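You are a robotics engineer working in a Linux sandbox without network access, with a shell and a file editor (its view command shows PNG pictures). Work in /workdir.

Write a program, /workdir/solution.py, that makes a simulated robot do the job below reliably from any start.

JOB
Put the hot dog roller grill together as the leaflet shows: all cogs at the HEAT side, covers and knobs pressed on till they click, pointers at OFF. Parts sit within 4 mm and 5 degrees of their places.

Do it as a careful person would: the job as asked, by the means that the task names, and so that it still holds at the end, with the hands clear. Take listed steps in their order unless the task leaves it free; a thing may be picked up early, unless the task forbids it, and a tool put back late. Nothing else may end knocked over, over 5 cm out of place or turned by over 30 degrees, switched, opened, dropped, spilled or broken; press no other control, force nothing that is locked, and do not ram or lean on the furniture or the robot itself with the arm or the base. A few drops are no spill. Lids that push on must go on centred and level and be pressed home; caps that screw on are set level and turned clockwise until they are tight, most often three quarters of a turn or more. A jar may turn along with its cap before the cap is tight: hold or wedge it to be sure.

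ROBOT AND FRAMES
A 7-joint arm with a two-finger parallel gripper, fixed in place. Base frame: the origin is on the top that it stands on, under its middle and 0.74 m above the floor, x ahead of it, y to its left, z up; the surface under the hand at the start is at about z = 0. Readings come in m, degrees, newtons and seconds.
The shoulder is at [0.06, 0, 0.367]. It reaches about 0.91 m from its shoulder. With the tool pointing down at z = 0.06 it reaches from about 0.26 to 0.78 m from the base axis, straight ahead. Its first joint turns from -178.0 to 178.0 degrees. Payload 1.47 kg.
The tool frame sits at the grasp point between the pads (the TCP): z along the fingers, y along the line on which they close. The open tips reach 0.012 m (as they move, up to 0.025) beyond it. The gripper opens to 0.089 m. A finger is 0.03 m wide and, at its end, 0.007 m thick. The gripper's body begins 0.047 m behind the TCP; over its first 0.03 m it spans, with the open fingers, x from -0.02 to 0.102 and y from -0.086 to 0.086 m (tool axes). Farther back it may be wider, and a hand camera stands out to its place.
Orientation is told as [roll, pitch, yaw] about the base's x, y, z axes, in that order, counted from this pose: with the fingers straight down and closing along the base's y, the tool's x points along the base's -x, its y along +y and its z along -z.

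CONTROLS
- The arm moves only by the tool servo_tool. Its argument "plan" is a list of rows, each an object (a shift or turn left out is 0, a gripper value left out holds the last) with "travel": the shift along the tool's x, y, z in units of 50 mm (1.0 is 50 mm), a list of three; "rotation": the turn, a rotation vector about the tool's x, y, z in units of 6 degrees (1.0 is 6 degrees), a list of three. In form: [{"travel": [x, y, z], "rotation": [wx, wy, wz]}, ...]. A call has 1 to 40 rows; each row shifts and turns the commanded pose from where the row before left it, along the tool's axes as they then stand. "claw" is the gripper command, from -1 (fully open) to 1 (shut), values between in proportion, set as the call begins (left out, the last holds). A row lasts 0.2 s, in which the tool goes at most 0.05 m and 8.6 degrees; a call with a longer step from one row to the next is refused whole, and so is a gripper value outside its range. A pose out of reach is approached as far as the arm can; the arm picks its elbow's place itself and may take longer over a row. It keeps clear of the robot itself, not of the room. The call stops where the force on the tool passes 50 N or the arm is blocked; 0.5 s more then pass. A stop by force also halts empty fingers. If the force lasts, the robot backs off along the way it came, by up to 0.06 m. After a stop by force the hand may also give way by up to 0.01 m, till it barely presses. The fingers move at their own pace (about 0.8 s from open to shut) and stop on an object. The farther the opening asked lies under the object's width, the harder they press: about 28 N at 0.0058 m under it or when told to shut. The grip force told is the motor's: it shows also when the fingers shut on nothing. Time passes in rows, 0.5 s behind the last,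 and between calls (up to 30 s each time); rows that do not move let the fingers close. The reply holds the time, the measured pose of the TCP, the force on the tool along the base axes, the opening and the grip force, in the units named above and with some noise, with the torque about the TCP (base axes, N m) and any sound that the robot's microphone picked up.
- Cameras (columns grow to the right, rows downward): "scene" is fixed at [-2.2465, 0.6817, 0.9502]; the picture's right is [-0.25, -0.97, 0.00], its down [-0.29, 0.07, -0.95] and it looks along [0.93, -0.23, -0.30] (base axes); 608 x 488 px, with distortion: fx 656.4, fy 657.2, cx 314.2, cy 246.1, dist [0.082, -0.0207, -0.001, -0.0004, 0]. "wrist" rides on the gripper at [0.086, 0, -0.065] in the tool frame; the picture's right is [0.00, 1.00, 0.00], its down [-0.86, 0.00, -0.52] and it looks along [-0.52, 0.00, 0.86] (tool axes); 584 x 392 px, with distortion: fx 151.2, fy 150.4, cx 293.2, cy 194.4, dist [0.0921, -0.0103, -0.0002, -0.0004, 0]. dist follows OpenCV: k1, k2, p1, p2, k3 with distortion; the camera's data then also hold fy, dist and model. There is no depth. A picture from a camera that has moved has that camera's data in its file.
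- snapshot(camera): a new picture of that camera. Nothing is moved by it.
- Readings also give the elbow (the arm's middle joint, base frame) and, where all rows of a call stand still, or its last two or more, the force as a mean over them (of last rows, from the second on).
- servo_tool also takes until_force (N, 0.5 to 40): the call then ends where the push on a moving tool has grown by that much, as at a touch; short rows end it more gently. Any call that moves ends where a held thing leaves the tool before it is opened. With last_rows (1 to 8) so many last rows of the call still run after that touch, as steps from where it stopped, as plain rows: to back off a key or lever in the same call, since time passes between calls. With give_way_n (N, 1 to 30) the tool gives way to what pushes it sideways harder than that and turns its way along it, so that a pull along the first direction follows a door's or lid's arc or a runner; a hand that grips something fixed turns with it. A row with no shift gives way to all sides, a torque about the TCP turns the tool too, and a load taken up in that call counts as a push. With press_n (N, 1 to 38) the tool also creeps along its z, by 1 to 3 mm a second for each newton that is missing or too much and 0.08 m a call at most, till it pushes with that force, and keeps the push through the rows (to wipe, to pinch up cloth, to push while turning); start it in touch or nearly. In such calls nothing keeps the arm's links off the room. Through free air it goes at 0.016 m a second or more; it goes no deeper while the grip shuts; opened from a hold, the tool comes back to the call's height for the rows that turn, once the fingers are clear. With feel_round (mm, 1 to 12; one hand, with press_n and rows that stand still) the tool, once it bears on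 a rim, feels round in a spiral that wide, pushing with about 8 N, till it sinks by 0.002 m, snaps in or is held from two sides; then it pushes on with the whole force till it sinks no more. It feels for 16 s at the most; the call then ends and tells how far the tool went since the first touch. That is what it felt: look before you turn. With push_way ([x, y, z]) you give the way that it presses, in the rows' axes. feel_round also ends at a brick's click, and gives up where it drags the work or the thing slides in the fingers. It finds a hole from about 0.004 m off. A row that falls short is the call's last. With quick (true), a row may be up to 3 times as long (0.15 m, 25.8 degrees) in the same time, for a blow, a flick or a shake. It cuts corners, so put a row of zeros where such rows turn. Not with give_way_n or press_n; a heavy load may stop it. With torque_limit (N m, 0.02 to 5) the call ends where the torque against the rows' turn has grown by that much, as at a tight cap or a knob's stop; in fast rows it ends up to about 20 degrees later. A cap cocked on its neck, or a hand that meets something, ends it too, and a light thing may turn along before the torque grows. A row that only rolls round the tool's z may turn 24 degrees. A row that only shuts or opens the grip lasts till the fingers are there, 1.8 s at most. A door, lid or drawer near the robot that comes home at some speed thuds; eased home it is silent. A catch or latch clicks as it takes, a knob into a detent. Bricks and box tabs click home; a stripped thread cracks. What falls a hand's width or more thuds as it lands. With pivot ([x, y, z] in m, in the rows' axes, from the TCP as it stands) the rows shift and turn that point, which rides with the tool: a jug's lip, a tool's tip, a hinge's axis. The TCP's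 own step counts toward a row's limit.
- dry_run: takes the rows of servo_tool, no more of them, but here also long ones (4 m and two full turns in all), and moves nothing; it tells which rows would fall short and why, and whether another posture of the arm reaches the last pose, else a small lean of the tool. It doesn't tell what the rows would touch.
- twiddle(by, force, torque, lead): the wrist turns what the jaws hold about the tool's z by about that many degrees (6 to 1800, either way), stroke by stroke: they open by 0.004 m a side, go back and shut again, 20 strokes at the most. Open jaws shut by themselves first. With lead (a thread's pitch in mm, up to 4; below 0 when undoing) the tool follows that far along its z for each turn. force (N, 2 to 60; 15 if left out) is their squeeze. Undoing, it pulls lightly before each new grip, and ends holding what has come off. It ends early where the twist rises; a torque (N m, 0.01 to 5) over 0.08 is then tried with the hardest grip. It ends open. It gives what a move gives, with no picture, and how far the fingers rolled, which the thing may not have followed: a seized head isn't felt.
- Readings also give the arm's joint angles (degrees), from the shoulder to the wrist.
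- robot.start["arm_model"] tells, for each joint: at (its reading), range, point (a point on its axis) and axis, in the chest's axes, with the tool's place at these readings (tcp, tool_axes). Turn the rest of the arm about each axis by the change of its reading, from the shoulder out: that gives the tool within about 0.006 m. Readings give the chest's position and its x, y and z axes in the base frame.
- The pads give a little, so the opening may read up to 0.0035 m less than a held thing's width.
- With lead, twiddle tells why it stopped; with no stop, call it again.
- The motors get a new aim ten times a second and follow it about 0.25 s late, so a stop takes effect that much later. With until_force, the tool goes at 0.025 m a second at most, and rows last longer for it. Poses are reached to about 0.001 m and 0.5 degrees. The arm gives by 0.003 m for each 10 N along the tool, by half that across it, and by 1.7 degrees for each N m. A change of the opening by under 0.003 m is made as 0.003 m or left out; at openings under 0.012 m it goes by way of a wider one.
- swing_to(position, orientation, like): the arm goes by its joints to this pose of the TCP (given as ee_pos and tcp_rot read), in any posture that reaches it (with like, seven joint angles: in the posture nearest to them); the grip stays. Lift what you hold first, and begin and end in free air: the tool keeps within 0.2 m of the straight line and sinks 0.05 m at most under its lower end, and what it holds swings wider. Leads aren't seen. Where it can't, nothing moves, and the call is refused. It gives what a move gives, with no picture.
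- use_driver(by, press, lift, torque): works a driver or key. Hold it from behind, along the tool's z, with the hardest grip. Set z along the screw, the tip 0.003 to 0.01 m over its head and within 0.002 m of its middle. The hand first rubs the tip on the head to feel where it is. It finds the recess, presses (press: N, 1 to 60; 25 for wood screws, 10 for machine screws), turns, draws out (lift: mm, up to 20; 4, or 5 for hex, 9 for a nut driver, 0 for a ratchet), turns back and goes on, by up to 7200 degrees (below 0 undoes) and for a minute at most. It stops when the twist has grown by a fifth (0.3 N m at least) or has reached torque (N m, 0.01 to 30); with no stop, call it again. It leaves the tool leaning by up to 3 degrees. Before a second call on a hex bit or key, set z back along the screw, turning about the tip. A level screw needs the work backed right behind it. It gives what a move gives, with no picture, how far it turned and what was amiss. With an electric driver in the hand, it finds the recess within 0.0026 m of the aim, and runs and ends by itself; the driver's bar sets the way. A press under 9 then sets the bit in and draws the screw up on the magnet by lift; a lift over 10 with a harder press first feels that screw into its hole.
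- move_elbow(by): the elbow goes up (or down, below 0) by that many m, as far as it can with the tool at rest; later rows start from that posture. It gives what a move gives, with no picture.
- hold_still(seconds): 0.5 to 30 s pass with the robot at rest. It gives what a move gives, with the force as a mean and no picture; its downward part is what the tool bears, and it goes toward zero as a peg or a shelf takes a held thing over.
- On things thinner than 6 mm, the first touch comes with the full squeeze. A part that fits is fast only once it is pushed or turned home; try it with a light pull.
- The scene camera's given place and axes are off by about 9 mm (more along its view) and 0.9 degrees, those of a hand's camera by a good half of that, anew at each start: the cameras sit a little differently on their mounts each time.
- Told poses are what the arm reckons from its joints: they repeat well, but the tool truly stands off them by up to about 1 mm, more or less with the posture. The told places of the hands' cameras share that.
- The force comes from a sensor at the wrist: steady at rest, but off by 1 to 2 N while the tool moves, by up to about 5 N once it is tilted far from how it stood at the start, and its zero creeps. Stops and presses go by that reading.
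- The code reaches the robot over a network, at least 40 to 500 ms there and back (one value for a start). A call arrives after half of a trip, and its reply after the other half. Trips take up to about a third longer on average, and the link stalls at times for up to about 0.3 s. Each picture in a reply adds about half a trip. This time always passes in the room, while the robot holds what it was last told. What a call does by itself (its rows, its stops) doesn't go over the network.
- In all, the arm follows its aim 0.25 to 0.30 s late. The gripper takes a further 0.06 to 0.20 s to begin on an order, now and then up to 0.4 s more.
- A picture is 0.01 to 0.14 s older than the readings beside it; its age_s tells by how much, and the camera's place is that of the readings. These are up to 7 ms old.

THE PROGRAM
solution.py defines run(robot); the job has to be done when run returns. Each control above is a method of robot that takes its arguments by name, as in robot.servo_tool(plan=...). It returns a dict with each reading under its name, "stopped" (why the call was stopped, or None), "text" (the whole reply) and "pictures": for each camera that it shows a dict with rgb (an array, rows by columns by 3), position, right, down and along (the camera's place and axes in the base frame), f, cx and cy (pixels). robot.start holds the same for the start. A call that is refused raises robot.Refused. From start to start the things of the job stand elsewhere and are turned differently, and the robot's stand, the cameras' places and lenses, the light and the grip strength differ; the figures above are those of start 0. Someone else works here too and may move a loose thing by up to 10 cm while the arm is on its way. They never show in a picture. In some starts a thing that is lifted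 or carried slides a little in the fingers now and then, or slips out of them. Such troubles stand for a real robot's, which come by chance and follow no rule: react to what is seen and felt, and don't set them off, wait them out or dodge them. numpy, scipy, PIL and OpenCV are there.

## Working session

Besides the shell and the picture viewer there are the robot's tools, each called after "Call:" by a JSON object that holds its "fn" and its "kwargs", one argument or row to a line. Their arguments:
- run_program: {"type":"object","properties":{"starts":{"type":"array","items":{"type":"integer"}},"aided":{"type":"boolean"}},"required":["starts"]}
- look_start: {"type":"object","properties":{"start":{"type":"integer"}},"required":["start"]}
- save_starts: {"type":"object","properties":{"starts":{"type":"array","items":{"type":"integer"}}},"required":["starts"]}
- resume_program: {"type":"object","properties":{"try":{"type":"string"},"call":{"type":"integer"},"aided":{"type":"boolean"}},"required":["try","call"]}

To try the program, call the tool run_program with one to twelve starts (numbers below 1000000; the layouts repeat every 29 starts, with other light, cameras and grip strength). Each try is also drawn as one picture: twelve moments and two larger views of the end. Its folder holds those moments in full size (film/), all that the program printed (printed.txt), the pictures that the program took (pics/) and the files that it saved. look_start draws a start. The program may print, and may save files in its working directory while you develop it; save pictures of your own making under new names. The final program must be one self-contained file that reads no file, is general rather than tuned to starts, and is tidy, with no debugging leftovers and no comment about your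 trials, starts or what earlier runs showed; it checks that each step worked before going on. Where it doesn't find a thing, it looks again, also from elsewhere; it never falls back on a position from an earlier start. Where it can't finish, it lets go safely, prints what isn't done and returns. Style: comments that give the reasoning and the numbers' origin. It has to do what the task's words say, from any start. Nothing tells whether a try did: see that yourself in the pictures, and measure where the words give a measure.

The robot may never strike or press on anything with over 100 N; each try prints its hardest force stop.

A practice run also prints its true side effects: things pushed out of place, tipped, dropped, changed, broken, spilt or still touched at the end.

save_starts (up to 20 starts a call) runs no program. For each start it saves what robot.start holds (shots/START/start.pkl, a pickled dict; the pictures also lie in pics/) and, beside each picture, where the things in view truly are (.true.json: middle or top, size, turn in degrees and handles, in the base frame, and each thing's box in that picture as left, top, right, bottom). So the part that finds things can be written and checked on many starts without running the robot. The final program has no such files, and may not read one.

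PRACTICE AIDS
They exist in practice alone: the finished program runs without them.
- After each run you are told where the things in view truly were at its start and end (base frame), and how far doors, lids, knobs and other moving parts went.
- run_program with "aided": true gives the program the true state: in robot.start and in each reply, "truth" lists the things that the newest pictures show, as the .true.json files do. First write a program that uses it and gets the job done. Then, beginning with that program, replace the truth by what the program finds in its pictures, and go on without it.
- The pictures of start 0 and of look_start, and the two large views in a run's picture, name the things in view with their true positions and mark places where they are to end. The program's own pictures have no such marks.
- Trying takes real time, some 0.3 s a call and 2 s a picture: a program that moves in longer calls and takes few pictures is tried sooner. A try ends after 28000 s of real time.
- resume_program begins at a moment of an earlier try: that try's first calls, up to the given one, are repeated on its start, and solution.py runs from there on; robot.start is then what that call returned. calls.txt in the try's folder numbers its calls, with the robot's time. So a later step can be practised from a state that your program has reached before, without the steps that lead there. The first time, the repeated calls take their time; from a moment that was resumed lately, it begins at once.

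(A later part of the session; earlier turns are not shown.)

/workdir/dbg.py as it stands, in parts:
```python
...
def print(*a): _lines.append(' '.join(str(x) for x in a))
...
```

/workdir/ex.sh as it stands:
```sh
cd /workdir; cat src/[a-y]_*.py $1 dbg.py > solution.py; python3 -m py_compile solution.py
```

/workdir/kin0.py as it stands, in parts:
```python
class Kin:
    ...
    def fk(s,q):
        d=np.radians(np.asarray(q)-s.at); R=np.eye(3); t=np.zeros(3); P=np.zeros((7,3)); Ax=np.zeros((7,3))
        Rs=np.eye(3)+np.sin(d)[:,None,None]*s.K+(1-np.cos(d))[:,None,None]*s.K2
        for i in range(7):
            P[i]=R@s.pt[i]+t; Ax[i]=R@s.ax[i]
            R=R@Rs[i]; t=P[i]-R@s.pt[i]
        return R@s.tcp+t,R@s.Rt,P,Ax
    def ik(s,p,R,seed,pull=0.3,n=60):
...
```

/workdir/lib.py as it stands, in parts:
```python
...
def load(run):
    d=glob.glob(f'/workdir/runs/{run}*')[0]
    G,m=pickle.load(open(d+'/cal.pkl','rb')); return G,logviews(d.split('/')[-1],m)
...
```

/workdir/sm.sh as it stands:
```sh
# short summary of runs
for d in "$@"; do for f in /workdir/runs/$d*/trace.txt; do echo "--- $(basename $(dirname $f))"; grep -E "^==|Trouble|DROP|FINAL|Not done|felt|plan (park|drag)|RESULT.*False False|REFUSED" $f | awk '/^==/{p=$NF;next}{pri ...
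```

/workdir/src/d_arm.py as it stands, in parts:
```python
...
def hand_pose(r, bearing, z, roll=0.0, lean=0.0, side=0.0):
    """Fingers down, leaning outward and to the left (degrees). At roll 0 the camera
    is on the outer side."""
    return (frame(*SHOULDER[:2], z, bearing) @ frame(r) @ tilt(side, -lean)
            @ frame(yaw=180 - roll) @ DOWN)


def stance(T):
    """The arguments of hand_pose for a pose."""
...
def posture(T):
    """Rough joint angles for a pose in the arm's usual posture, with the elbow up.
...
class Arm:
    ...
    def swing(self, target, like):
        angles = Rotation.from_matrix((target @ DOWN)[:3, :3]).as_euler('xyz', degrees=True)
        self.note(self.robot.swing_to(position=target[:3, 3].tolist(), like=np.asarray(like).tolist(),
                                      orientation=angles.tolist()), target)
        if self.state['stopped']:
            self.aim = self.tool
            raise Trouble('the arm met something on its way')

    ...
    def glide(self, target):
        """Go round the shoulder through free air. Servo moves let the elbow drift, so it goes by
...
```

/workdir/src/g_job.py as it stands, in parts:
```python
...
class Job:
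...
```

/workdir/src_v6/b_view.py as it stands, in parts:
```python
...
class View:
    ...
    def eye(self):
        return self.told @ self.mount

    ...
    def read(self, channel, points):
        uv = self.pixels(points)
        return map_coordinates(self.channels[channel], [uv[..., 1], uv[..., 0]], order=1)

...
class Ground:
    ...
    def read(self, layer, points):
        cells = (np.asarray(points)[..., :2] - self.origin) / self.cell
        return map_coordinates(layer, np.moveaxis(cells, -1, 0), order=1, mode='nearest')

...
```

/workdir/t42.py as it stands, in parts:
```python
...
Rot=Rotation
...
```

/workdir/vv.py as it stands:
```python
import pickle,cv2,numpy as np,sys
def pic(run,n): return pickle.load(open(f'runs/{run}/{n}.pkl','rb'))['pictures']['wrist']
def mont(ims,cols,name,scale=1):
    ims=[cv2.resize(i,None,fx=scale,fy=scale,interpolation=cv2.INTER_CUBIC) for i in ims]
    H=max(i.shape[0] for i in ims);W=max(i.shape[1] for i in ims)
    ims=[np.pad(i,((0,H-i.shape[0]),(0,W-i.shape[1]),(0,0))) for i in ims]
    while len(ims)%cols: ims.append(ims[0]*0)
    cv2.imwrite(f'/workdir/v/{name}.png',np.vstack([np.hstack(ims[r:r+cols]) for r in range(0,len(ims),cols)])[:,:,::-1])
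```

Call:
{"fn": "run_program", "kwargs": {
  "starts": [125,151,164,178,186,172],
  "aided": true
}}

```text
start 125: the program ran to its end; ended at 1442 s after 878 calls; force stops 0; side effects: none; picture: runs/042_start125/film.png
truly, at the start (base frame, m): roller grill middle [0.266, -0.125, 0.055], turned -90.0 degrees; drip pan middle [0.118, -0.439, 0.009], turned 95.0 degrees; roller middle [0.292, 0.258, 0.024], turned -11.0 degrees; roller middle [0.282, 0.211, 0.024], turned 169.0 degrees; roller middle [0.274, 0.166, 0.024], turned -11.0 degrees; roller middle [0.265, 0.119, 0.024], turned -11.0 degrees; roller middle [0.255, 0.072, 0.024], turned 169.0 degrees; bearing cover middle [0.336, -0.392, 0.008], turned -160.0 degrees; bearing cover middle [0.451, -0.505, 0.008], turned -167.0 degrees; control knob middle [0.355, -0.636, 0.01], turned -30.0 degrees; grill leaflet middle [0.537, -0.132, 0.133], turned -92.0 degrees; drying cradle middle [0.274, 0.165, 0.012], turned -101.0 degrees
truly, at the end (base frame, m): roller grill middle [0.266, -0.125, 0.055], turned -90.0 degrees; drip pan middle [0.296, -0.125, 0.059], turned 90.0 degrees; roller middle [0.296, -0.124, 0.086], turned -90.0 degrees; roller middle [0.26, -0.124, 0.086], turned -90.0 degrees; roller middle [0.368, -0.125, 0.086], turned -90.0 degrees; roller middle [0.332, -0.125, 0.086], turned -90.0 degrees; roller middle [0.223, -0.126, 0.086], turned -90.0 degrees; bearing cover middle [0.295, -0.005, 0.108], turned -90.0 degrees; bearing cover middle [0.296, -0.245, 0.108], turned -90.0 degrees; control knob middle [0.316, -0.307, 0.01], turned -180.0 degrees; grill leaflet middle [0.537, -0.132, 0.133], turned -92.0 degrees; drying cradle middle [0.274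, 0.165, 0.012], turned -101.0 degrees

start 151: the program ran to its end; ended at 1129 s after 583 calls; force stops 0; side effects: none; picture: runs/042_start151/film.png
truly, at the start (base frame, m): roller grill middle [0.286, 0.023, 0.055], turned -84.0 degrees; drip pan middle [0.139, -0.254, 0.009], turned -102.0 degrees; roller middle [0.294, 0.409, 0.024], turned 2.0 degrees; roller middle [0.296, 0.361, 0.024], turned -178.0 degrees; roller middle [0.298, 0.315, 0.024], turned 2.0 degrees; roller middle [0.3, 0.268, 0.024], turned 2.0 degrees; roller middle [0.302, 0.22, 0.024], turned -178.0 degrees; bearing cover middle [0.322, -0.25, 0.008], turned -26.0 degrees; bearing cover middle [0.453, -0.322, 0.008], turned 23.0 degrees; drying cradle middle [0.298, 0.314, 0.012], turned -88.0 degrees; grill leaflet middle [0.58, 0.074, 0.133], turned -86.0 degrees
truly, at the end (base frame, m): roller grill middle [0.286, 0.023, 0.055], turned -84.0 degrees; drip pan middle [0.316, 0.025, 0.059], turned -83.0 degrees; roller middle [0.388, 0.034, 0.086], turned -84.0 degrees; roller middle [0.352, 0.029, 0.086], turned -84.0 degrees; roller middle [0.316, 0.027, 0.086], turned -84.0 degrees; roller middle [0.28, 0.023, 0.086], turned -84.0 degrees; roller middle [0.35, 0.345, 0.035], turned 0.0 degrees; bearing cover middle [0.322, -0.25, 0.008], turned -26.0 degrees; control knob middle [0.185, -0.398, 0.01], turned -46.0 degrees; bearing cover middle [0.453, -0.322, 0.008], turned 23.0 degrees; control knob middle [0.357, -0.466, 0.01], turned 8.0 degrees; grill leaflet middle [0.58, 0.074, 0.133], turned -86.0 degrees; drying cradle middle [0.297, 0.314, 0.012], turned -89.0 degrees

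start 164: the program ran to its end; ended at 1491 s after 848 calls; force stops 0; side effects: none; picture: runs/042_start164/film.png
truly, at the start (base frame, m): roller grill middle [0.313, 0.115, 0.055], turned -90.0 degrees; drip pan middle [0.275, -0.184, 0.009], turned -90.0 degrees; roller middle [0.212, 0.507, 0.024], turned 7.0 degrees; roller middle [0.218, 0.459, 0.024], turned -173.0 degrees; roller middle [0.223, 0.413, 0.024], turned 7.0 degrees; roller middle [0.228, 0.367, 0.024], turned 7.0 degrees; roller middle [0.234, 0.319, 0.024], turned -173.0 degrees; bearing cover middle [0.412, -0.19, 0.008], turned -2.0 degrees; control knob middle [0.121, -0.266, 0.01], turned 133.0 degrees; bearing cover middle [0.492, -0.2, 0.008], turned 0.0 degrees; control knob middle [0.29, -0.317, 0.01], turned -36.0 degrees; grill leaflet middle [0.598, 0.136, 0.133], turned -89.0 degrees
truly, at the end (base frame, m): roller grill middle [0.313, 0.115, 0.055], turned -90.0 degrees; drip pan middle [0.342, 0.116, 0.059], turned 90.0 degrees; roller middle [0.415, 0.116, 0.086], turned -90.0 degrees; roller middle [0.379, 0.115, 0.086], turned -90.0 degrees; roller middle [0.343, 0.115, 0.086], turned -90.0 degrees; roller middle [0.307, 0.116, 0.086], turned -90.0 degrees; roller middle [0.271, 0.115, 0.086], turned -89.0 degrees; bearing cover middle [0.342, 0.235, 0.108], turned 90.0 degrees; control knob middle [0.204, 0.2, 0.06], turned -89.0 degrees; bearing cover middle [0.343, -0.005, 0.108], turned 90.0 degrees; grill leaflet middle [0.598, 0.136, 0.133], turned -89.0 degrees; drying cradle middle [0.223, 0.412, 0.012], turned -84.0 degrees

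start 178: the program ran to its end; ended at 1416 s after 859 calls; force stops 0; side effects: none; picture: runs/042_start178/film.png
truly, at the start (base frame, m): roller grill middle [0.284, 0.113, 0.055], turned -95.0 degrees; drip pan middle [0.215, -0.16, 0.009], turned 27.0 degrees; roller middle [0.327, 0.523, 0.024], turned -23.0 degrees; roller middle [0.308, 0.479, 0.024], turned 157.0 degrees; roller middle [0.29, 0.437, 0.024], turned -23.0 degrees; roller middle [0.272, 0.393, 0.024], turned -23.0 degrees; roller middle [0.254, 0.349, 0.024], turned 157.0 degrees; bearing cover middle [0.381, -0.2, 0.008], turned 1.0 degrees; control knob middle [0.217, -0.333, 0.01], turned -112.0 degrees; bearing cover middle [0.529, -0.216, 0.008], turned -156.0 degrees; control knob middle [0.341, -0.388, 0.01], turned -117.0 degrees; grill leaflet middle [0.568, 0.13, 0.133], turned -97.0 degrees; drying cradle middle [0.29, 0.436, 0.012], turned -113.0 degrees
truly, at the end (base frame, m): roller grill middle [0.284, 0.113, 0.055], turned -95.0 degrees; drip pan middle [0.314, 0.111, 0.059], turned 85.0 degrees; roller middle [0.314, 0.109, 0.086], turned -95.0 degrees; roller middle [0.242, 0.115, 0.086], turned -95.0 degrees; roller middle [0.278, 0.112, 0.086], turned -95.0 degrees; roller middle [0.35, 0.106, 0.086], turned -95.0 degrees; roller middle [0.386, 0.103, 0.086], turned -95.0 degrees; bearing cover middle [0.303, -0.01, 0.108], turned 85.0 degrees; control knob middle [0.231, 0.469, 0.03], turned -92.0 degrees; bearing cover middle [0.325, 0.229, 0.108], turned -95.0 degrees; control knob middle [0.184, 0.207, 0.06], turned -95.0 degrees; grill leaflet middle [0.568, 0.13, 0.133], turned -97.0 degrees; drying cradle middle [0.292, 0.441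, 0.012], turned -113.0 degrees

start 186: the program ran to its end; ended at 1513 s after 801 calls; force stops 0; side effects: none; picture: runs/042_start186/film.png
truly, at the start (base frame, m): roller grill middle [0.28, 0.117, 0.055], turned -91.0 degrees; drip pan middle [0.2, -0.135, 0.009], turned 97.0 degrees; roller middle [0.226, 0.512, 0.024], turned 8.0 degrees; roller middle [0.233, 0.464, 0.024], turned -172.0 degrees; roller middle [0.239, 0.419, 0.024], turned 8.0 degrees; roller middle [0.246, 0.372, 0.024], turned 8.0 degrees; roller middle [0.253, 0.325, 0.024], turned -172.0 degrees; bearing cover middle [0.367, -0.14, 0.008], turned -17.0 degrees; control knob middle [0.103, -0.264, 0.01], turned -101.0 degrees; bearing cover middle [0.54, -0.243, 0.008], turned 93.0 degrees; control knob middle [0.285, -0.297, 0.01], turned -163.0 degrees
truly, at the end (base frame, m): roller grill middle [0.28, 0.117, 0.055], turned -91.0 degrees; drip pan middle [0.311, 0.118, 0.059], turned 179.0 degrees; roller middle [0.382, 0.115, 0.086], turned -91.0 degrees; roller middle [0.346, 0.115, 0.086], turned -91.0 degrees; roller middle [0.31, 0.117, 0.086], turned -91.0 degrees; roller middle [0.274, 0.119, 0.086], turned -91.0 degrees; roller middle [0.237, 0.118, 0.086], turned -91.0 degrees; bearing cover middle [0.307, -0.003, 0.108], turned 88.0 degrees; control knob middle [0.567, -0.14, 0.01], turned -150.0 degrees; bearing cover middle [0.313, 0.237, 0.108], turned 88.0 degrees; control knob middle [0.174, 0.205, 0.06], turned -91.0 degrees; grill leaflet middle [0.559, 0.241, 0.133], turned -90.0 degrees; drying cradle middle [0.24, 0.414, 0.012], turned -82.0 degrees

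start 172: the program ran to its end; ended at 1506 s after 823 calls; force stops 0; side effects: none; picture: runs/042_start172/film.png
truly, at the start (base frame, m): roller grill middle [0.277, -0.2, 0.055], turned -92.0 degrees; drip pan middle [0.227, -0.454, 0.009], turned -94.0 degrees; roller middle [0.327, 0.197, 0.024], turned -26.0 degrees; roller middle [0.306, 0.154, 0.024], turned 154.0 degrees; roller middle [0.285, 0.113, 0.024], turned -26.0 degrees; roller middle [0.265, 0.07, 0.024], turned -26.0 degrees; roller middle [0.244, 0.027, 0.024], turned 154.0 degrees; bearing cover middle [0.355, -0.491, 0.008], turned -2.0 degrees; control knob middle [0.056, -0.5, 0.01], turned -150.0 degrees; bearing cover middle [0.412, -0.465, 0.008], turned 0.0 degrees; control knob middle [0.317, -0.656, 0.01], turned -115.0 degrees
truly, at the end (base frame, m): roller grill middle [0.277, -0.2, 0.055], turned -92.0 degrees; drip pan middle [0.307, -0.202, 0.059], turned -92.0 degrees; roller middle [0.379, -0.205, 0.086], turned -92.0 degrees; roller middle [0.343, -0.203, 0.086], turned -92.0 degrees; roller middle [0.307, -0.202, 0.086], turned -92.0 degrees; roller middle [0.272, -0.201, 0.086], turned -92.0 degrees; roller middle [0.234, -0.2, 0.086], turned -92.0 degrees; bearing cover middle [0.311, -0.081, 0.108], turned 88.0 degrees; control knob middle [0.196, -0.378, 0.01], turned -179.0 degrees; bearing cover middle [0.303, -0.321, 0.108], turned 88.0 degrees; control knob middle [0.38, -0.384, 0.01], turned -176.0 degrees; grill leaflet middle [0.544, -0.176, 0.133], turned -89.0 degrees; drying cradle middle [0.284, 0.109, 0.012], turned -116.0 degrees
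```

```bash
cd /workdir; sh sm.sh 042 | cut -c1-200 | awk '/^---/{n=0} n++<14'; grep -n -B8 -A3 "Trouble" runs/042_start172/trace.txt | cut -c1-260 | head -60
```

```text
--- 042_start125
[9]   #332 swing_to REFUSED it found no way there; nothing moved
[9] control knob: it found no way there; nothing moved.
[9]   #382 swing_to REFUSED it found no way there; nothing moved
[9] control knob: it found no way there; nothing moved.
[9]   #431 swing_to REFUSED it found no way there; nothing moved
[9] control knob: it found no way there; nothing moved.
[9]   #478 swing_to REFUSED it found no way there; nothing moved
[9] control knob: it found no way there; nothing moved.
[9]   #525 swing_to REFUSED it found no way there; nothing moved
[9] control knob: it found no way there; nothing moved.
[9]   #573 swing_to REFUSED it found no way there; nothing moved
[9] control knob: it found no way there; nothing moved.
[9]   #621 swing_to REFUSED it found no way there; nothing moved
--- 042_start151
[6]   #224 swing_to REFUSED it found no way there; nothing moved
[6] roller: it found no way there; nothing moved.
[6]   #277 swing_to REFUSED it found no way there; nothing moved
[6] roller: it found no way there; nothing moved.
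[6]   #333 swing_to REFUSED it found no way there; nothing moved
[6] roller: it found no way there; nothing moved.
[6]   plan park [0.34 46.96 0.05 -132.45 0.00 0.00] [0.42 44.43 0.03 14.43 0.00 0.00]
[6]   plan park [0.41 45.18 0.06 12.47 0.00 0.00] [0.42 44.43 0.03 14.43 0.00 0.00]
[6] roller: it is not where it was seen.
[6]   plan park [0.41 44.79 0.05 15.79 0.00 0.00] [0.44 51.60 0.03 -128.40 0.00 0.00]
[6]   plan park [0.46 49.52 0.05 49.57 0.00 0.00] [0.46 48.47 0.03 48.47 0.00 0.00]
[6]   plan park [0.46 48.43 0.05 48.88 0.00 0.00] [0.46 48.47 0.03 48.47 0.00 0.00]
[6]   plan park [0.46 48.41 0.05 48.75 0.00 0.00] [0.46 48.47 0.03 48.47 0.00 0.00]
--- 042_start164
[1] drip pan: the fingers met something.
[1]   #39 swing_to REFUSED it found no way there; nothing moved
[10]   #375 swing_to REFUSED it found no way there; nothing moved
[10] control knob: it found no way there; nothing moved.
[10]   #418 swing_to REFUSED it found no way there; nothing moved
[10] control knob: it found no way there; nothing moved.
[10]   #463 swing_to REFUSED it found no way there; nothing moved
[10] control knob: it found no way there; nothing moved.
[10] control knob: it slipped out of the fingers.
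[10]   DROPPED control knob from [350 -77 19] grill frame [193 37 19] [([0.351, -0.077, 0.01], 145.0, 0, [0.0, 0.02])]
[10]   #509 swing_to REFUSED it found no way there; nothing moved
[10] control knob: it found no way there; nothing moved.
[10]   #555 swing_to REFUSED it found no way there; nothing moved
--- 042_start172
[9]   #324 swing_to REFUSED it found no way there; nothing moved
[9] control knob: it found no way there; nothing moved.
[9]   #348 swing_to REFUSED it found no way there; nothing moved
[9]   #372 swing_to REFUSED it found no way there; nothing moved
[9] control knob: it found no way there; nothing moved.
[9]   #418 swing_to REFUSED it found no way there; nothing moved
[9] control knob: it found no way there; nothing moved.
[9]   #461 swing_to REFUSED it found no way there; nothing moved
[9] control knob: it found no way there; nothing moved.
[9]   #506 swing_to REFUSED it found no way there; nothing moved
[9] control knob: it found no way there; nothing moved.
[9]   #549 swing_to REFUSED it found no way there; nothing moved
[9] control knob: it found no way there; nothing moved.
--- 042_start178
[10]   #364 swing_to REFUSED it found no way there; nothing moved
[10] control knob: it found no way there; nothing moved.
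[10]   #413 swing_to REFUSED it found no way there; nothing moved
[10] control knob: it found no way there; nothing moved.
[10] control knob: it is not where it was seen.
      2 [10] control knob: it is not to be seen.
[10]   #563 swing_to REFUSED it found no way there; nothing moved
[10]   #565 swing_to REFUSED it found no way there; nothing moved
[10] control knob: the fingers cannot get at it.
[10]   #635 swing_to REFUSED it found no way there; nothing moved
[10]   #637 swing_to REFUSED it found no way there; nothing moved
[10]   plan park [0.40 50.05 0.05 -23.41 0.00 0.00] [0.45 55.00 0.03 10.00 0.00 0.00]
[10] control knob: it is not where it was seen.
--- 042_start186
[10]   #356 swing_to REFUSED it found no way there; nothing moved
[10] control knob: it found no way there; nothing moved.
[10]   #399 swing_to REFUSED it found no way there; nothing moved
[10] control knob: it found no way there; nothing moved.
[10]   #447 swing_to REFUSED it found no way there; nothing moved
[10] control knob: it found no way there; nothing moved.
[10] control knob: it slipped out of the fingers.
[10]   DROPPED control knob from [457 -35 55] grill frame [148 180 55] [([0.457, -0.033, 0.01], -100.0, 0, [0.0, 0.02]), ([0.174, 0.205, 0.06], -91.0, 0, [0.05, 0.07])]
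[10]   #522 swing_to REFUSED it found no way there; nothing moved
[10] control knob: it found no way there; nothing moved.
[10]   #571 swing_to REFUSED it found no way there; nothing moved
[10] control knob: it found no way there; nothing moved.
[10]   #615 swing_to REFUSED it found no way there; nothing moved
428-  #317 swing  t565 [343.2 -516.0 83.1] [4.3 4.6 163.1] F[-0.3 -0.6 0.5] M[0.12 -0.07 0.00] g31.4 q[-61 40 -0 106 0 28 -44]  
429-  #318 swing  t566 [343.8 -449.1 82.8] [6.6 6.6 166.9] F[-0.5 -0.2 0.3] M[0.06 -0.09 -0.01] g31.4 q[-58 32 0 123 -1 16 -44]  
430-  #319 servo plan=9 t569 [344.9 -448.7 209.8] [6.6 6.6 166.9] F[-0.5 -0.3 0.2] M[0.07 -0.10 -0.01] g31.4 q[-58 15 0 122 -0 34 -44]  
431-  #320 swing  t570 [337.8 -375.6 210.3] [9.3 9.5 171.5] F[-0.6 -0.6 0.3] M[0.12 -0.11 0.01] g31.4 q[-55 3 2 140 0 24 -44]  
432-  #321 swing  t571 [322.7 -307.0 209.9] [11.5 11.7 175.8] F[-0.6 -0.9 0.3] M[0.16 -0.10 0.02] g31.4 q[-52 -9 3 155 2 18 -45]  
433-  #322 swing  t572 [298.5 -242.3 210.1] [14.0 14.2 -179.7] F[-0.8 -0.4 0.3] M[0.11 -0.14 0.02] g31.4 q[-46 -24 0 170 0 14 -44]  
434-  #323 servo plan=3 t574 [298.5 -242.3 210.1] [14.0 14.2 -179.7] F[-0.4 -0.6 0.5] M[0.12 -0.08 0.01] g31.4 q[-46 -24 0 170 0 14 -44]  
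435-  #324 swing_to REFUSED it found no way there; nothing moved
436:Trouble with the control knob: it found no way there; nothing moved.
437-== control knob 9
438-  route [(0.34, -45, 210), (0.25, -85, 210), (0.3, -85, 210), (0.3, -85, 210)]
439-  #325 swing  t576 [240.5 -261.2 210.0] [10.8 10.8 135.1] F[-0.2 -0.5 0.6] M[0.12 -0.06 -0.02] g31.4 q[-63 -27 13 167 -9 27 2]  
--
489-  #365 servo plan=4 t659 [56.4 -498.6 82.9] [-0.2 0.1 120.1] F[-0.1 0.1 0.3] M[-0.01 -0.04 -0.01] g31.4 q[-89 30 -2 122 2 28 -32]  
490-  #366 swing  t661 [213.6 -428.5 83.2] [12.5 12.7 141.2] F[-0.4 -0.7 0.5] M[0.15 -0.10 -0.01] g31.4 q[-56 24 -14 145 -12 -5 -16]  
491-  #367 servo plan=9 t663 [212.9 -429.5 210.1] [12.5 12.6 141.1] F[-0.1 -0.4 0.0] M[0.08 -0.04 -0.03] g31.4 q[-54 -0 -17 145 -14 18 -18]  
492-  #368 swing  t665 [229.1 -416.2 209.8] [13.9 14.2 143.9] F[-0.2 -0.8 0.6] M[0.15 -0.06 -0.02] g31.4 q[-78 -2 10 148 -16 15 -15]  
493-  #369 swing  t666 [276.9 -329.7 210.1] [14.5 14.2 162.1] F[0.1 -0.9 -0.1] M[0.15 -0.03 -0.01] g31.4 q[-66 -12 10 160 -4 12 -32]  
494-  #370 swing  t667 [298.2 -241.5 209.5] [14.3 14.3 -179.4] F[-0.6 -0.8 -0.3] M[0.12 -0.13 0.01] g31.4 q[-46 -24 0 170 0 14 -44]  
495-  #371 servo plan=3 t669 [298.5 -242.3 209.8] [14.4 14.3 -179.5] F[-0.7 -0.7 -0.1] M[0.11 -0.13 0.02] g31.4 q[-46 -24 0 170 0 14 -44]  
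496-  #372 swing_to REFUSED it found no way there; nothing moved
497:Trouble with the control knob: it found no way there; nothing moved.
498-== control knob 9
499-  route [(0.34, -45, 210), (0.45, -60, 210), (0.45, -60, 210)]
500-  #373 swing  t671 [299.1 -314.3 210.3] [7.0 7.0 134.8] F[0.0 -0.4 0.0] M[0.08 -0.04 -0.02] g31.4 q[-60 -8 9 149 -10 31 3]  
--
547-  #411 servo plan=9 t744 [105.1 -274.3 209.4] [6.0 6.6 3.2] F[-0.1 0.3 -0.1] M[-0.04 -0.03 -0.02] g31.4 q[-68 -22 -9 158 -11 51 108]  
548-  #412 swing  t745 [124.0 -241.3 209.9] [14.1 14.4 10.5] F[-0.5 0.5 0.0] M[-0.05 -0.09 0.00] g31.4 q[-73 -19 7 156 -10 61 110]  
549-  #413 swing  t747 [163.4 -252.0 210.2] [14.2 14.4 53.0] F[0.1 0.1 0.2] M[0.00 -0.03 -0.02] g31.4 q[-68 -22 13 159 -17 53 84]  
550-  #414 swing  t748 [206.3 -256.5 209.9] [14.5 14.3 95.7] F[0.0 -0.4 0.3] M[0.08 -0.06 -0.04] g31.4 q[-67 -27 19 165 -19 39 51]  
551-  #415 swing  t750 [251.6 -253.0 210.1] [14.0 14.4 138.0] F[0.0 -0.3 -0.1] M[0.06 -0.03 -0.04] g31.4 q[-62 -29 16 170 -14 23 9]  
552-  #416 swing  t752 [298.6 -242.2 210.1] [14.4 14.3 -179.5] F[-0.5 -0.7 -0.2] M[0.11 -0.10 0.00] g31.4 q[-45 -24 -1 170 -2 14 -43]  
553-  #417 servo plan=3 t753 [298.5 -242.2 210.0] [14.4 14.3 -179.5] F[-0.4 -0.7 -0.1] M[0.11 -0.09 0.00] g31.4 q[-45 -24 -1 170 -2 14 -43]  
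554-  #418 swing_to REFUSED it found no way there; nothing moved
555:Trouble with the control knob: it found no way there; nothing moved.
556-== control knob 9
557-  route [(0.34, -45, 210), (0.5, -50, 210), (0.5, -50, 210)]
558-  #419 swing  t756 [342.4 -310.6 210.0] [7.0 7.3 134.8] F[0.0 -0.1 0.0] M[0.04 -0.02 -0.03] g31.4 q[-55 -3 9 144 -12 32 10]  
--
602-  #454 servo plan=4 t820 [283.7 -392.3 83.1] [-0.1 -6.0 89.0] F[0.0 0.3 -0.8] M[-0.02 -0.02 -0.01] g31.4 q[-60 26 -1 127 7 32 24]  
603-  #455 swing  t821 [295.6 -385.2 83.5] [6.1 3.0 90.5] F[-0.2 0.0 -0.2] M[0.01 -0.06 -0.02] g31.4 q[-46 25 -10 132 -6 25 40]  
604-  #456 servo plan=9 t823 [295.7 -385.0 209.9] [6.1 2.9 90.5] F[-0.2 -0.1 -0.2] M[0.03 -0.07 -0.02] g31.4 q[-44 7 -12 130 -7 45 39]  
605-  #457 swing  t825 [309.7 -374.7 210.2] [13.9 14.3 94.6] F[-0.2 -0.3 0.1] M[0.07 -0.08 -0.03] g31.4 q[-38 5 -12 134 -29 42 59]  
606-  #458 swing  t826 [310.9 -305.8 210.0] [14.2 14.5 137.6] F[-0.2 -0.5 -0.3] M[0.09 -0.07 -0.03] g31.4 q[-73 -11 26 155 -23 21 18]  
607-  #459 swing  t829 [301.4 -239.2 210.2] [14.1 14.4 -179.4] F[-0.6 -0.8 -0.3] M[0.12 -0.12 0.01] g31.4 q[-45 -24 -0 170 0 14 -44]  
608-  #460 servo plan=3 t830 [301.2 -239.5 210.1] [14.0 14.4 -179.6] F[-0.5 -0.6 -0.2] M[0.10 -0.12 0.00] g31.4 q[-45 -24 -0 170 0 14 -44]  
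609-  #461 swing_to REFUSED it found no way there; nothing moved
610:Trouble with the control knob: it found no way there; nothing moved.
611-== control knob 9
612-  route [(0.34, -45, 210), (0.45, -70, 210), (0.4, -70, 210), (0.4, -70, 210)]
613-  #462 swing  t832 [272.3 -333.9 210.1] [7.1 4.0 134.5] F[0.2 0.1 -0.2] M[0.00 -0.01 -0.03] g31.4 q[-59 -6 4 147 -10 35 -1]  
--
659-  #499 servo plan=4 t907 [196.7 -377.6 89.7] [0.2 -6.0 94.7] F[-0.5 0.2 -0.3] M[-0.02 -0.07 -0.02] g29.7 q[-69 19 -1 138 3 29 12]  
660-  #500 swing  t908 [226.7 -392.6 90.4] [7.4 3.5 97.9] F[0.2 0.1 0.0] M[0.01 0.01 -0.01] g29.7 q[-55 20 -10 138 -13 21 30]  
661-  #501 swing  t910 [258.3 -404.3 90.4] [15.2 13.0 103.0] F[0.6 -0.3 0.6] M[0.09 0.02 -0.06] g29.7 q[-29 25 -30 138 -26 15 47]  
662-  #502 servo plan=8 t912 [258.3 -404.0 209.7] [15.1 13.0 103.0] F[0.2 0.0 0.1] M[0.03 -0.01 -0.04] g29.7 q[-25 4 -33 137 -29 36 44]  
663-  #503 swing  t914 [290.8 -319.9 210.1] [15.4 13.2 144.2] F[0.2 -0.4 0.0] M[0.09 0.00 -0.05] g29.7 q[-50 -11 -3 155 -33 21 14]  
664-  #504 swing  t916 [301.9 -239.2 209.7] [15.0 13.4 -174.8] F[-0.2 -0.4 -0.1] M[0.07 -0.05 -0.01] g29.7 q[-44 -24 -1 170 -0 14 -48]  
665-  #505 servo plan=3 t917 [302.0 -239.4 209.7] [15.0 13.4 -174.8] F[-0.3 -0.3 -0.1] M[0.06 -0.06 -0.01] g29.7 q[-44 -24 -1 170 -0 14 -48]  
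666-  #506 swing_to REFUSED it found no way there; nothing moved
```

```bash
cd /workdir && cat t42.py | head -12; cat > t48.py <<'EOF'
from lib import *
from scipy.spatial.transform import Rotation as Rot
exec(open('kin0.py').read())
K=Kin(pickle.load(open('shots/0/start.pkl','rb')))
K.lim[:]=[[-177,177],[-118,120],[-177,177],[-5,183],[-177,177],[-97,180],[-177,177]]
def show(q):
    p,R,P,_=K.fk(q); M=np.eye(4); M[:3,:3]=R; M[:3,3]=p; s=stance(M); return f'{q.round().astype(int)} r{s[0]:.3f} b{s[1]:.0f} z{s[2]:.3f} roll,lean,side {s[3:].round()}'
def lock(T,q,j,n=80):
    q=np.array(q,float); free=[k for k in range(7) if k!=j]
    for i in range(n):
        a,B,P,Ax=K.fk(q); p=T[:3,3]
        e=np.r_[p-a,0.3*Rot.from_matrix(T[:3,:3]@B.T).as_rotvec()]; J=np.vstack([np.cross(Ax,a-P).T,0.3*Ax.T])[:,free]
        dq=np.degrees(J.T@np.linalg.solve(J@J.T+1e-5*np.eye(6),e)); q[free]+=dq*min(1,10/abs(dq).max())
    return q,np.linalg.norm(e)
def manifold(T,q,sgn,n=60):
    prev=None; out=[]
    for i in range(n):
        a,B,P,Ax=K.fk(q); J=np.vstack([np.cross(Ax,a-P).T,0.3*Ax.T]); v=np.linalg.svd(J)[2][-1]
        if prev is None: v*=np.sign(v[6])*sgn
        else: v*=np.sign(v@prev)
        prev=v; q=q+6*v
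        for k in range(5):
            a,B,P,Ax=K.fk(q); e=np.r_[T[:3,3]-a,0.3*Rot.from_matrix(T[:3,:3]@B.T).as_rotvec()]; J=np.vstack([np.cross(Ax,a-P).T,0.3*Ax.T])
            q=q+np.degrees(np.linalg.pinv(J)@e)
        out.append(q)
    return out
if __name__=='__main__':
  for r,z,lean in ((0.34,0.21,20),(0.28,0.175,0),(0.34,0.175,10)):
    T=hand_pose(r,0,z,0,lean); a,_=K.ik(T[:3,3],T[:3,:3],posture(T)); print(r,z,lean,a.round())
    for sgn in (1,):
        for q in manifold(T,a,sgn,66)[::5]: print('    ',q.round().astype(int))
    b,e=K.ik(T[:3,3],T[:3,:3],np.array([88,28,-108,148,-118,-38,113.])); print('  from flipped',b.round(),e)
    for q in manifold(T,b,-1,66)[::5]: print('    ',q.round().astype(int))
    if lean==20:
        for f in np.linspace(0,1,9): print('   lin',show(a+(b-a)*f))
EOF
python3 t48.py
```

```text
from lib import *
Rot=Rotation
exec(open('kin0.py').read())
K=Kin(pickle.load(open('shots/9/start.pkl','rb')))
K.lim[:]=[[-400,400],[-140,140],[-400,400],[-3,225],[-400,400],[-140,180],[-400,400]]
def family(T,seed):
    q,e=K.ik(T[:3,3],T[:3,:3],np.array(seed,float),0,100)
    if e>1e-4: return []
    out=[q]; last=None
    for i in range(110):
        a,B,P,Ax=K.fk(q); J=np.vstack([np.cross(Ax,a-P).T,0.3*Ax.T]); n=np.linalg.svd(J)[2][-1]
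        if last is None: n*=np.sign(n[4]) 
0.34 0.21 20 [  0. -24.  -0. 170.   0.  14.  -0.]
     [  2 -24  -3 170  -4  14   3]
     [ 13 -25 -19 169 -23  15  16]
     [ 26 -27 -35 168 -40  19  28]
     [ 40 -32 -51 166 -56  25  39]
     [ 53 -44 -64 164 -70  37  48]
     [ 62 -61 -71 163 -81  55  53]
     [ 69 -81 -74 162 -89  74  55]
     [  74 -101  -75  162  -96   94   54]
     [  80 -122  -74  163 -104  113   51]
     [  87 -141  -72  165 -115  131   45]
     [  97 -156  -66  167 -130  144   34]
     [ 111 -166  -58  169 -148  152   22]
     [ 130 -172  -44  170 -162  154   12]
     [ 151 -174  -26  170 -171  155    6]
  from flipped [  89.   28. -109.  148. -118.  -38.  113.] 2.665913044830602e-16
     [  87   31 -108  148 -115  -40  110]
     [  80   49 -106  151 -102  -56  101]
     [  74   69 -105  151  -93  -75   97]
     [  68   89 -106  151  -84  -95   98]
     [  61  109 -110  150  -75 -114  102]
     [  53  126 -117  148  -64 -130  111]
     [  42  138 -129  145  -50 -140  124]
     [  29  144 -143  143  -35 -146  140]
     [  17  148 -158  141  -20 -149  157]
     [   5  149 -174  140   -6 -151  173]
     [  -7  149 -190  140    9 -150  190]
     [ -20  147 -205  141   24 -149  207]
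     [ -32  143 -220  143   38 -145  223]
     [ -44  136 -234  146   53 -139  239]
   lin [  0 -24   0 170   0  14   0] r0.340 b0 z0.210 roll,lean,side [-0. 20. -0.]
   lin [ 11 -18 -14 167 -15   8  14] r0.365 b2 z0.205 roll,lean,side [ 4. 23.  0.]
   lin [ 22 -11 -27 164 -29   1  28] r0.384 b3 z0.194 roll,lean,side [ 7. 25.  1.]
   lin [ 33  -4 -41 162 -44  -5  42] r0.395 b4 z0.181 roll,lean,side [ 9. 26.  1.]
   lin [ 44   2 -54 159 -59 -12  56] r0.398 b5 z0.169 roll,lean,side [10. 27.  2.]
   lin [ 55   9 -68 156 -74 -18  70] r0.393 b5 z0.162 roll,lean,side [ 9. 27.  3.]
   lin [ 67  15 -82 153 -89 -25  84] r0.380 b4 z0.165 roll,lean,side [ 6. 25.  3.]
   lin [  78   22  -95  151 -103  -31   99] r0.362 b3 z0.180 roll,lean,side [ 3. 23.  2.]
   lin [  89   28 -109  148 -118  -38  113] r0.340 b0 z0.210 roll,lean,side [-0. 20. -0.]
0.28 0.175 0 [  0. -21.   0. 166.   0.  35.  -0.]
     [  3 -21  -4 166  -2  35   2]
     [ 20 -22 -23 166 -15  36  11]
     [ 36 -26 -42 165 -28  38  20]
     [ 51 -34 -58 163 -42  45  31]
     [ 62 -47 -70 161 -57  56  41]
     [ 70 -66 -76 160 -68  72  49]
     [ 75 -86 -77 159 -77  91  54]
     [  80 -107  -77  158  -84  111   57]
     [  86 -127  -73  158  -91  130   58]
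     [  96 -145  -66  158 -100  148   56]
     [ 110 -158  -54  160 -111  161   49]
     [ 128 -165  -38  162 -125  169   40]
     [ 145 -168  -24  164 -140  173   29]
     [ 162 -170  -12  165 -157  175   16]
  from flipped [  71.   40.  -91.  142. -126.  -53.  121.] 3.2936126146306153e-16
     [  71   43  -92  143 -123  -55  118]
     [  70   62  -96  145 -111  -71  107]
     [  68   83  -99  147 -102  -89  100]
     [  64  103 -103  148  -94 -108   97]
     [  58  123 -108  148  -85 -127   98]
     [  48  139 -118  146  -74 -143  103]
     [  36  149 -131  143  -59 -153  116]
     [  24  153 -146  140  -43 -158  132]
     [  14  154 -159  138  -27 -160  150]
     [   5  155 -172  136  -10 -161  169]
     [  -4  155 -185  136    7 -161  188]
     [ -12  155 -199  137   24 -160  207]
     [ -22  153 -212  140   40 -158  225]
     [ -34  150 -226  143   56 -154  242]
0.34 0.175 10 [  0. -13.  -0. 163.   0.  20.  -0.]
     [  3 -13  -4 163  -2  20   2]
     [ 21 -14 -24 163 -14  20  10]
     [ 37 -16 -43 162 -27  22  19]
     [ 52 -22 -60 161 -42  26  30]
     [ 64 -32 -73 159 -58  35  41]
     [ 71 -50 -79 157 -72  50  49]
     [ 76 -70 -81 156 -82  69  54]
     [ 79 -91 -81 156 -90  89  55]
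     [  83 -111  -79  156  -98  108   54]
     [  88 -131  -76  157 -107  127   50]
     [  96 -149  -70  158 -121  143   42]
     [ 107 -162  -62  161 -137  153   30]
     [ 123 -169  -50  162 -154  157   19]
     [ 143 -172  -33  163 -166  159   10]
  from flipped [  68.   37.  -88.  140. -118.  -46.  116.] 1.7235926269463322e-16
     [  69   40  -89  140 -115  -49  114]
     [  69   59  -94  142 -102  -65  105]
     [ 67  80 -98 143 -93 -84 102]
     [  63  100 -102  143  -83 -103  103]
     [  57  119 -109  142  -73 -121  108]
     [  48  134 -119  139  -60 -135  118]
     [  37  144 -132  137  -45 -143  132]
     [  25  149 -148  134  -30 -148  148]
     [  12  151 -164  133  -15 -150  164]
     [   0  152 -180  132    0 -151  180]
     [ -12  151 -196  133   15 -150  196]
     [ -25  149 -212  134   30 -148  212]
     [ -37  144 -227  137   45 -143  228]
     [ -48  134 -241  139   60 -135  242]
```

```bash
cd /workdir && cat > t49.py <<'EOF'
from t48 import *
for r,z,lean in ((0.36,0.21,35),(0.40,0.2,30),(0.42,0.2,30),(0.40,0.18,27),(0.40,0.2,35),(0.44,0.2,25)):
    T=hand_pose(r,0,z,0,lean); a,_=K.ik(T[:3,3],T[:3,:3],posture(T)); print(r,z,lean,a.round(),posture(T).round())
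    b,e=lock(T,[89,28,-109,148,-118,-38,113],4); print('  flipped',b.round(),round(e,4))
    for q in manifold(T,b,-1,40)[::4]: print('    ',q.round().astype(int))
    for f in (0.25,0.5,0.75): print('   lin',show(a+(b-a)*f))
EOF
python3 t49.py
```

```text
0.36 0.21 35 [  0. -17.  -0. 177.  -0. -15.   0.] [  0. -17.   0. 177.   0. -15.   0.]
  flipped [ 207.   17. -224.  159. -118.    1.   99.] 0.0
     [ 209   18 -227  160 -116    2   95]
     [ 221   25 -239  163 -108    9   84]
     [ 230   37 -249  165 -105   21   75]
     [ 237   53 -255  166 -106   36   69]
     [ 240   69 -260  167 -108   51   63]
     [ 242   86 -263  169 -111   67   58]
     [ 243  103 -266  170 -116   81   52]
     [ 243  119 -271  171 -123   95   45]
     [ 241  134 -277  173 -132  107   37]
     [ 236  147 -288  174 -143  116   28]
   lin [ 52  -9 -56 172 -30 -11  25] r0.340 b11 z0.154 roll,lean,side [11. 24.  6.]
   lin [ 103    0 -112  168  -59   -7   49] r0.314 b8 z0.121 roll,lean,side [ 6. 16.  1.]
   lin [ 155    9 -168  164  -89   -3   74] r0.336 b1 z0.163 roll,lean,side [-1. 24. -5.]
0.4 0.2 30 [  0.  -8.  -0. 166.  -0.  -8.   0.] [  0.  -8.   0. 166.   0.  -8.   0.]
  flipped [  97.    4. -111.  146. -118.  -12.  108.] 0.0
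     [  98    4 -113  147 -114  -12  104]
     [  95    8 -111  151  -99  -15   89]
     [  83   18 -101  152  -91  -24   84]
     [ 77  34 -97 152 -86 -39  85]
     [ 74  51 -97 151 -81 -55  88]
     [ 71  68 -97 150 -77 -71  93]
     [ 68  84 -99 149 -71 -86  98]
     [  65  101 -103  147  -65 -100  105]
     [  60  115 -108  145  -57 -112  114]
     [  53  128 -116  143  -47 -122  125]
   lin [ 24  -5 -28 161 -30  -9  27] r0.423 b5 z0.208 roll,lean,side [ 6. 32.  2.]
   lin [ 48  -2 -56 156 -59 -10  54] r0.426 b7 z0.203 roll,lean,side [ 8. 32.  3.]
   lin [ 72   1 -83 151 -89 -11  81] r0.414 b6 z0.196 roll,lean,side [ 6. 30.  2.]
0.42 0.2 30 [  0.  -5.  -0. 162.  -0.  -8.   0.] [  0.  -5.   0. 162.   0.  -8.   0.]
  flipped [  57.    6.  -71.  142. -118.  -13.  110.] 0.0
     [  60    6  -74  143 -115  -14  106]
     [  70    9  -86  146 -102  -16   94]
     [ 73  22 -91 147 -91 -28  87]
     [ 72  39 -92 147 -85 -43  88]
     [ 70  56 -94 146 -80 -59  92]
     [ 68  73 -97 145 -75 -74  96]
     [  65   89 -100  144  -69  -89  102]
     [  62  105 -104  142  -62 -102  110]
     [  56  119 -111  140  -53 -114  119]
     [  49  130 -120  138  -43 -122  130]
   lin [ 14  -2 -18 157 -30  -9  27] r0.447 b4 z0.214 roll,lean,side [ 4. 33.  1.]
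   lin [ 29   1 -36 152 -59 -10  55] r0.453 b6 z0.215 roll,lean,side [ 6. 34.  2.]
   lin [ 43   3 -53 147 -89 -12  82] r0.440 b5 z0.206 roll,lean,side [ 5. 32.  1.]
0.4 0.18 27 [  0.  -4.  -0. 164.  -0.  -8.   0.] [  0.  -4.   0. 164.   0.  -8.   0.]
  flipped [  49.    6.  -63.  144. -118.  -13.  109.] 0.0
     [  52    7  -66  145 -115  -13  106]
     [  63    9  -79  148 -103  -15   94]
     [ 70  19 -87 150 -92 -25  86]
     [ 71  36 -90 149 -86 -40  87]
     [ 70  53 -92 149 -81 -56  90]
     [ 69  70 -94 148 -76 -71  94]
     [ 67  87 -97 146 -71 -86 100]
     [  64  103 -101  145  -64 -100  107]
     [  60  118 -106  143  -56 -112  116]
     [  53  130 -114  141  -46 -122  127]
   lin [ 12  -1 -16 159 -30  -9  27] r0.428 b4 z0.193 roll,lean,side [ 5. 30.  1.]
   lin [ 25   1 -32 154 -59 -10  54] r0.434 b6 z0.195 roll,lean,side [ 7. 31.  1.]
   lin [ 37   4 -47 149 -89 -12  82] r0.421 b5 z0.187 roll,lean,side [ 5. 29.  1.]
0.4 0.2 35 [  0.  -6.  -0. 169.  -0. -18.   0.] [  0.  -6.   0. 169.   0. -18.   0.]
  flipped [ 243.   16. -257.  152. -118.    6.   98.] 0.0
     [ 244   19 -258  153 -116    8   95]
     [ 248   33 -262  156 -110   21   82]
     [ 250   49 -264  158 -109   35   74]
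     [ 251   66 -265  159 -111   50   67]
     [ 252   83 -266  161 -115   65   61]
     [ 253  101 -268  162 -120   80   54]
     [ 252  117 -270  164 -126   93   47]
     [ 251  133 -274  165 -135  105   38]
     [ 247  147 -282  167 -146  114   28]
     [ 238  158 -294  168 -157  119   19]
   lin [ 61   0 -64 165 -30 -12  25] r0.388 b6 z0.163 roll,lean,side [ 4. 27.  2.]
   lin [ 122    5 -129  161  -59   -6   49] r0.385 b4 z0.171 roll,lean,side [-1. 25. -3.]
   lin [ 183   11 -193  156  -89    0   74] r0.401 b2 z0.222 roll,lean,side [-2. 33. -5.]
0.44 0.2 25 [  0.  -2.   0. 155.   0.   2.  -0.] [  0.  -2.   0. 155.   0.   2.   0.]
  flipped [  56.   22.  -71.  132. -118.  -28.  117.] 0.0
     [  57   24  -74  132 -115  -30  114]
     [  63   35  -83  134 -102  -40  106]
     [ 65  50 -89 135 -93 -54 102]
     [ 64  66 -94 135 -85 -69 103]
     [ 62  82 -98 134 -77 -83 106]
     [  59   98 -104  133  -69  -98  111]
     [  54  112 -111  131  -60 -110  119]
     [  47  124 -120  129  -50 -120  128]
     [  38  133 -131  127  -39 -127  139]
     [  28  139 -144  126  -28 -131  151]
   lin [ 14   4 -18 149 -29  -6  29] r0.484 b1 z0.212 roll,lean,side [ 4. 32. -1.]
   lin [ 28  10 -36 143 -59 -13  59] r0.500 b4 z0.212 roll,lean,side [ 6. 35.  0.]
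   lin [ 42  16 -54 138 -88 -21  88] r0.482 b4 z0.201 roll,lean,side [ 5. 33.  2.]
```

```bash
cd /workdir && cat > e14.py <<'EOF'

def run(robot):
    job=Job(robot); arm=job.arm
    b=-46; roll=-44
    def Q(q,roll): return np.add(q,[b,0,0,0,0,0,roll])
    def attempt(name,steps,roll):
        print('TRY',name)
        Ts=[hand_pose(r,b+db,z,roll+dr,l,s) for (r,db,z,dr,l,s),q in steps]
        try:
            arm.glide(Ts[0]); arm.swing(Ts[0],posture(Ts[0]))
        except Exception as e: print('EXC0',e); return
        k=0
        try:
            for k in range(1,len(steps)): arm.swing(Ts[k],Q(steps[k][1],roll))
            print('  OK there')
            k=len(steps)
        except Exception as e: print('EXC',e)
        try:
            for j in range(k-2,-1,-1): arm.swing(Ts[j],Q(steps[j][1],roll))
        except Exception as e: print('EXC back',e)
    g=((0.34,0,0.21,0,20,0),[0,-24,0,170,0,14,0]); f=((0.34,0,0.21,0,20,0),[89,28,-109,148,-118,-38,113])
    m=((0.398,5,0.169,10,27,2),[44,2,-54,159,-59,-12,56])
    attempt('direct',[g,f],roll)
    attempt('mid',[g,m,f],roll)
    attempt('lower end',[((0.34,0,0.19,0,20,0),g[1]),((0.34,0,0.23,0,20,0),f[1])],roll)
    attempt('lower end2',[((0.34,0,0.23,0,20,0),g[1]),((0.34,0,0.18,0,20,0),f[1])],roll)
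    attempt('far',[((0.40,0,0.2,0,30,0),[0,-8,0,166,0,-8,0]),((0.40,0,0.2,0,30,0),[97,4,-111,146,-118,-12,108])],roll)
    attempt('far2',[((0.38,0,0.2,0,25,0),[0,-14,0,166,0,3,0]),((0.38,0,0.2,0,25,0),[85,17,-103,145,-118,-26,112])],roll)
    attempt('direct roll0',[g,f],0)
EOF
sh ex.sh e14.py
```

```text
(no output)
```

Call:
{"fn": "resume_program", "kwargs": {
  "try": "042_start172",
  "call": 323,
  "aided": true
}}

```text
start 172: the program ran to its end; ended at 599 s after 24 calls; force stops 0; side effects: hr knob1 is still touched; picture: runs/043_start172/film.png
truly, at the start (base frame, m): roller grill middle [0.277, -0.2, 0.055], turned -92.0 degrees; drip pan middle [0.227, -0.454, 0.009], turned -94.0 degrees; roller middle [0.327, 0.197, 0.024], turned -26.0 degrees; roller middle [0.306, 0.154, 0.024], turned 154.0 degrees; roller middle [0.285, 0.113, 0.024], turned -26.0 degrees; roller middle [0.265, 0.07, 0.024], turned -26.0 degrees; roller middle [0.244, 0.027, 0.024], turned 154.0 degrees; bearing cover middle [0.355, -0.491, 0.008], turned -2.0 degrees; control knob middle [0.056, -0.5, 0.01], turned -150.0 degrees; bearing cover middle [0.412, -0.465, 0.008], turned 0.0 degrees; control knob middle [0.317, -0.656, 0.01], turned -115.0 degrees
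truly, at the end (base frame, m): roller grill middle [0.277, -0.2, 0.055], turned -92.0 degrees; drip pan middle [0.307, -0.202, 0.059], turned -92.0 degrees; roller middle [0.379, -0.205, 0.086], turned -92.0 degrees; roller middle [0.343, -0.203, 0.086], turned -92.0 degrees; roller middle [0.307, -0.202, 0.086], turned -92.0 degrees; roller middle [0.272, -0.201, 0.086], turned -92.0 degrees; roller middle [0.234, -0.2, 0.086], turned -92.0 degrees; bearing cover middle [0.311, -0.081, 0.108], turned 88.0 degrees; control knob middle [0.056, -0.5, 0.01], turned -150.0 degrees; bearing cover middle [0.303, -0.321, 0.108], turned 88.0 degrees; control knob middle [0.301, -0.251, 0.194], turned -137.0 degrees; grill leaflet middle [0.544, -0.176, 0.133], turned -89.0 degrees; drying cradle middle [0.284, 0.109, 0.012], turned -116.0 degrees
```

```bash
cd /workdir && cat runs/043*/trace.txt | sed 's/F\[[^]]*\] M\[[^]]*\]//' | cut -c1-170
```

```text
TRY direct
  #1 swing  t575 [296.4 -244.4 210.2] [14.0 14.2 179.8]  g31.4 q[-46 -24 0 170 0 14 -44]  
  #2 swing  t576 [296.4 -244.4 210.2] [14.0 14.2 179.8]  g31.4 q[-46 -24 0 170 0 14 -44]  
  #3 swing_to REFUSED it found no way there; nothing moved
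EXC it found no way there; nothing moved
TRY mid
  #4 swing  t577 [296.4 -244.4 210.2] [14.0 14.2 179.8]  g31.4 q[-46 -24 0 170 0 14 -44]  
  #5 swing  t578 [296.4 -244.4 210.2] [14.0 14.2 179.8]  g31.4 q[-46 -24 0 170 0 14 -44]  
  #6 swing  t580 [360.6 -261.9 169.0] [14.3 23.2 176.2]  g31.4 q[-14 1 -40 160 -50 -11 4]  
  #7 swing  t583 [296.3 -244.2 210.6] [14.0 14.4 180.0]  g31.4 q[41 30 -108 148 -116 -40 66]  
  OK there
  #8 swing  t585 [361.5 -263.7 170.8] [14.4 23.3 175.8]  g31.4 q[-5 2 -51 157 -66 -12 19]  
  #9 swing  t587 [296.3 -244.7 209.5] [14.2 14.2 179.9]  g31.4 q[-45 -24 -1 170 -1 14 -44]  
TRY lower end
  #10 swing  t588 [296.2 -244.7 189.8] [14.2 14.3 179.9]  g31.4 q[-45 -19 -1 171 -1 8 -44]  
  #11 swing  t589 [296.2 -244.7 189.9] [14.2 14.3 179.9]  g31.4 q[-45 -19 -1 171 -1 8 -44]  
  #12 swing_to REFUSED it found no way there; nothing moved
EXC it found no way there; nothing moved
TRY lower end2
  #13 swing  t591 [296.1 -244.8 230.4] [14.2 14.3 179.9]  g31.4 q[-45 -29 -1 169 -1 20 -43]  
  #14 swing  t592 [296.2 -244.9 230.2] [14.2 14.3 179.9]  g31.4 q[-45 -29 -1 169 -1 20 -43]  
  #15 swing_to REFUSED it found no way there; nothing moved
EXC it found no way there; nothing moved
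TRY far
  #16 swing  t593 [338.2 -288.3 199.7] [21.9 20.9 -177.7]  g31.4 q[-48 -8 1 166 -2 -8 -42]  
  #17 swing  t594 [337.6 -287.9 199.9] [21.9 20.8 -177.7]  g31.4 q[-48 -8 1 166 -2 -8 -42]  
  #18 swing_to REFUSED it found no way there; nothing moved
EXC it found no way there; nothing moved
TRY far2
  #19 swing  t595 [324.2 -273.9 200.0] [18.2 17.7 -179.0]  g31.4 q[-45 -13 -2 167 -4 1 -41]  
  #20 swing  t596 [324.2 -273.8 199.8] [18.2 17.8 -179.0]  g31.4 q[-45 -13 -2 167 -4 1 -41]  
  #21 swing_to REFUSED it found no way there; nothing moved
EXC it found no way there; nothing moved
TRY direct roll0
  #22 swing  t598 [296.5 -244.7 209.9] [0.0 20.0 134.0]  g31.4 q[-46 -24 0 170 0 14 0]  
  #23 swing  t599 [296.6 -244.8 209.8] [0.0 20.0 134.1]  g31.4 q[-46 -24 0 170 0 14 0]  
  #24 swing_to REFUSED it found no way there; nothing moved
EXC it found no way there; nothing moved
cpu 1.09183251
```

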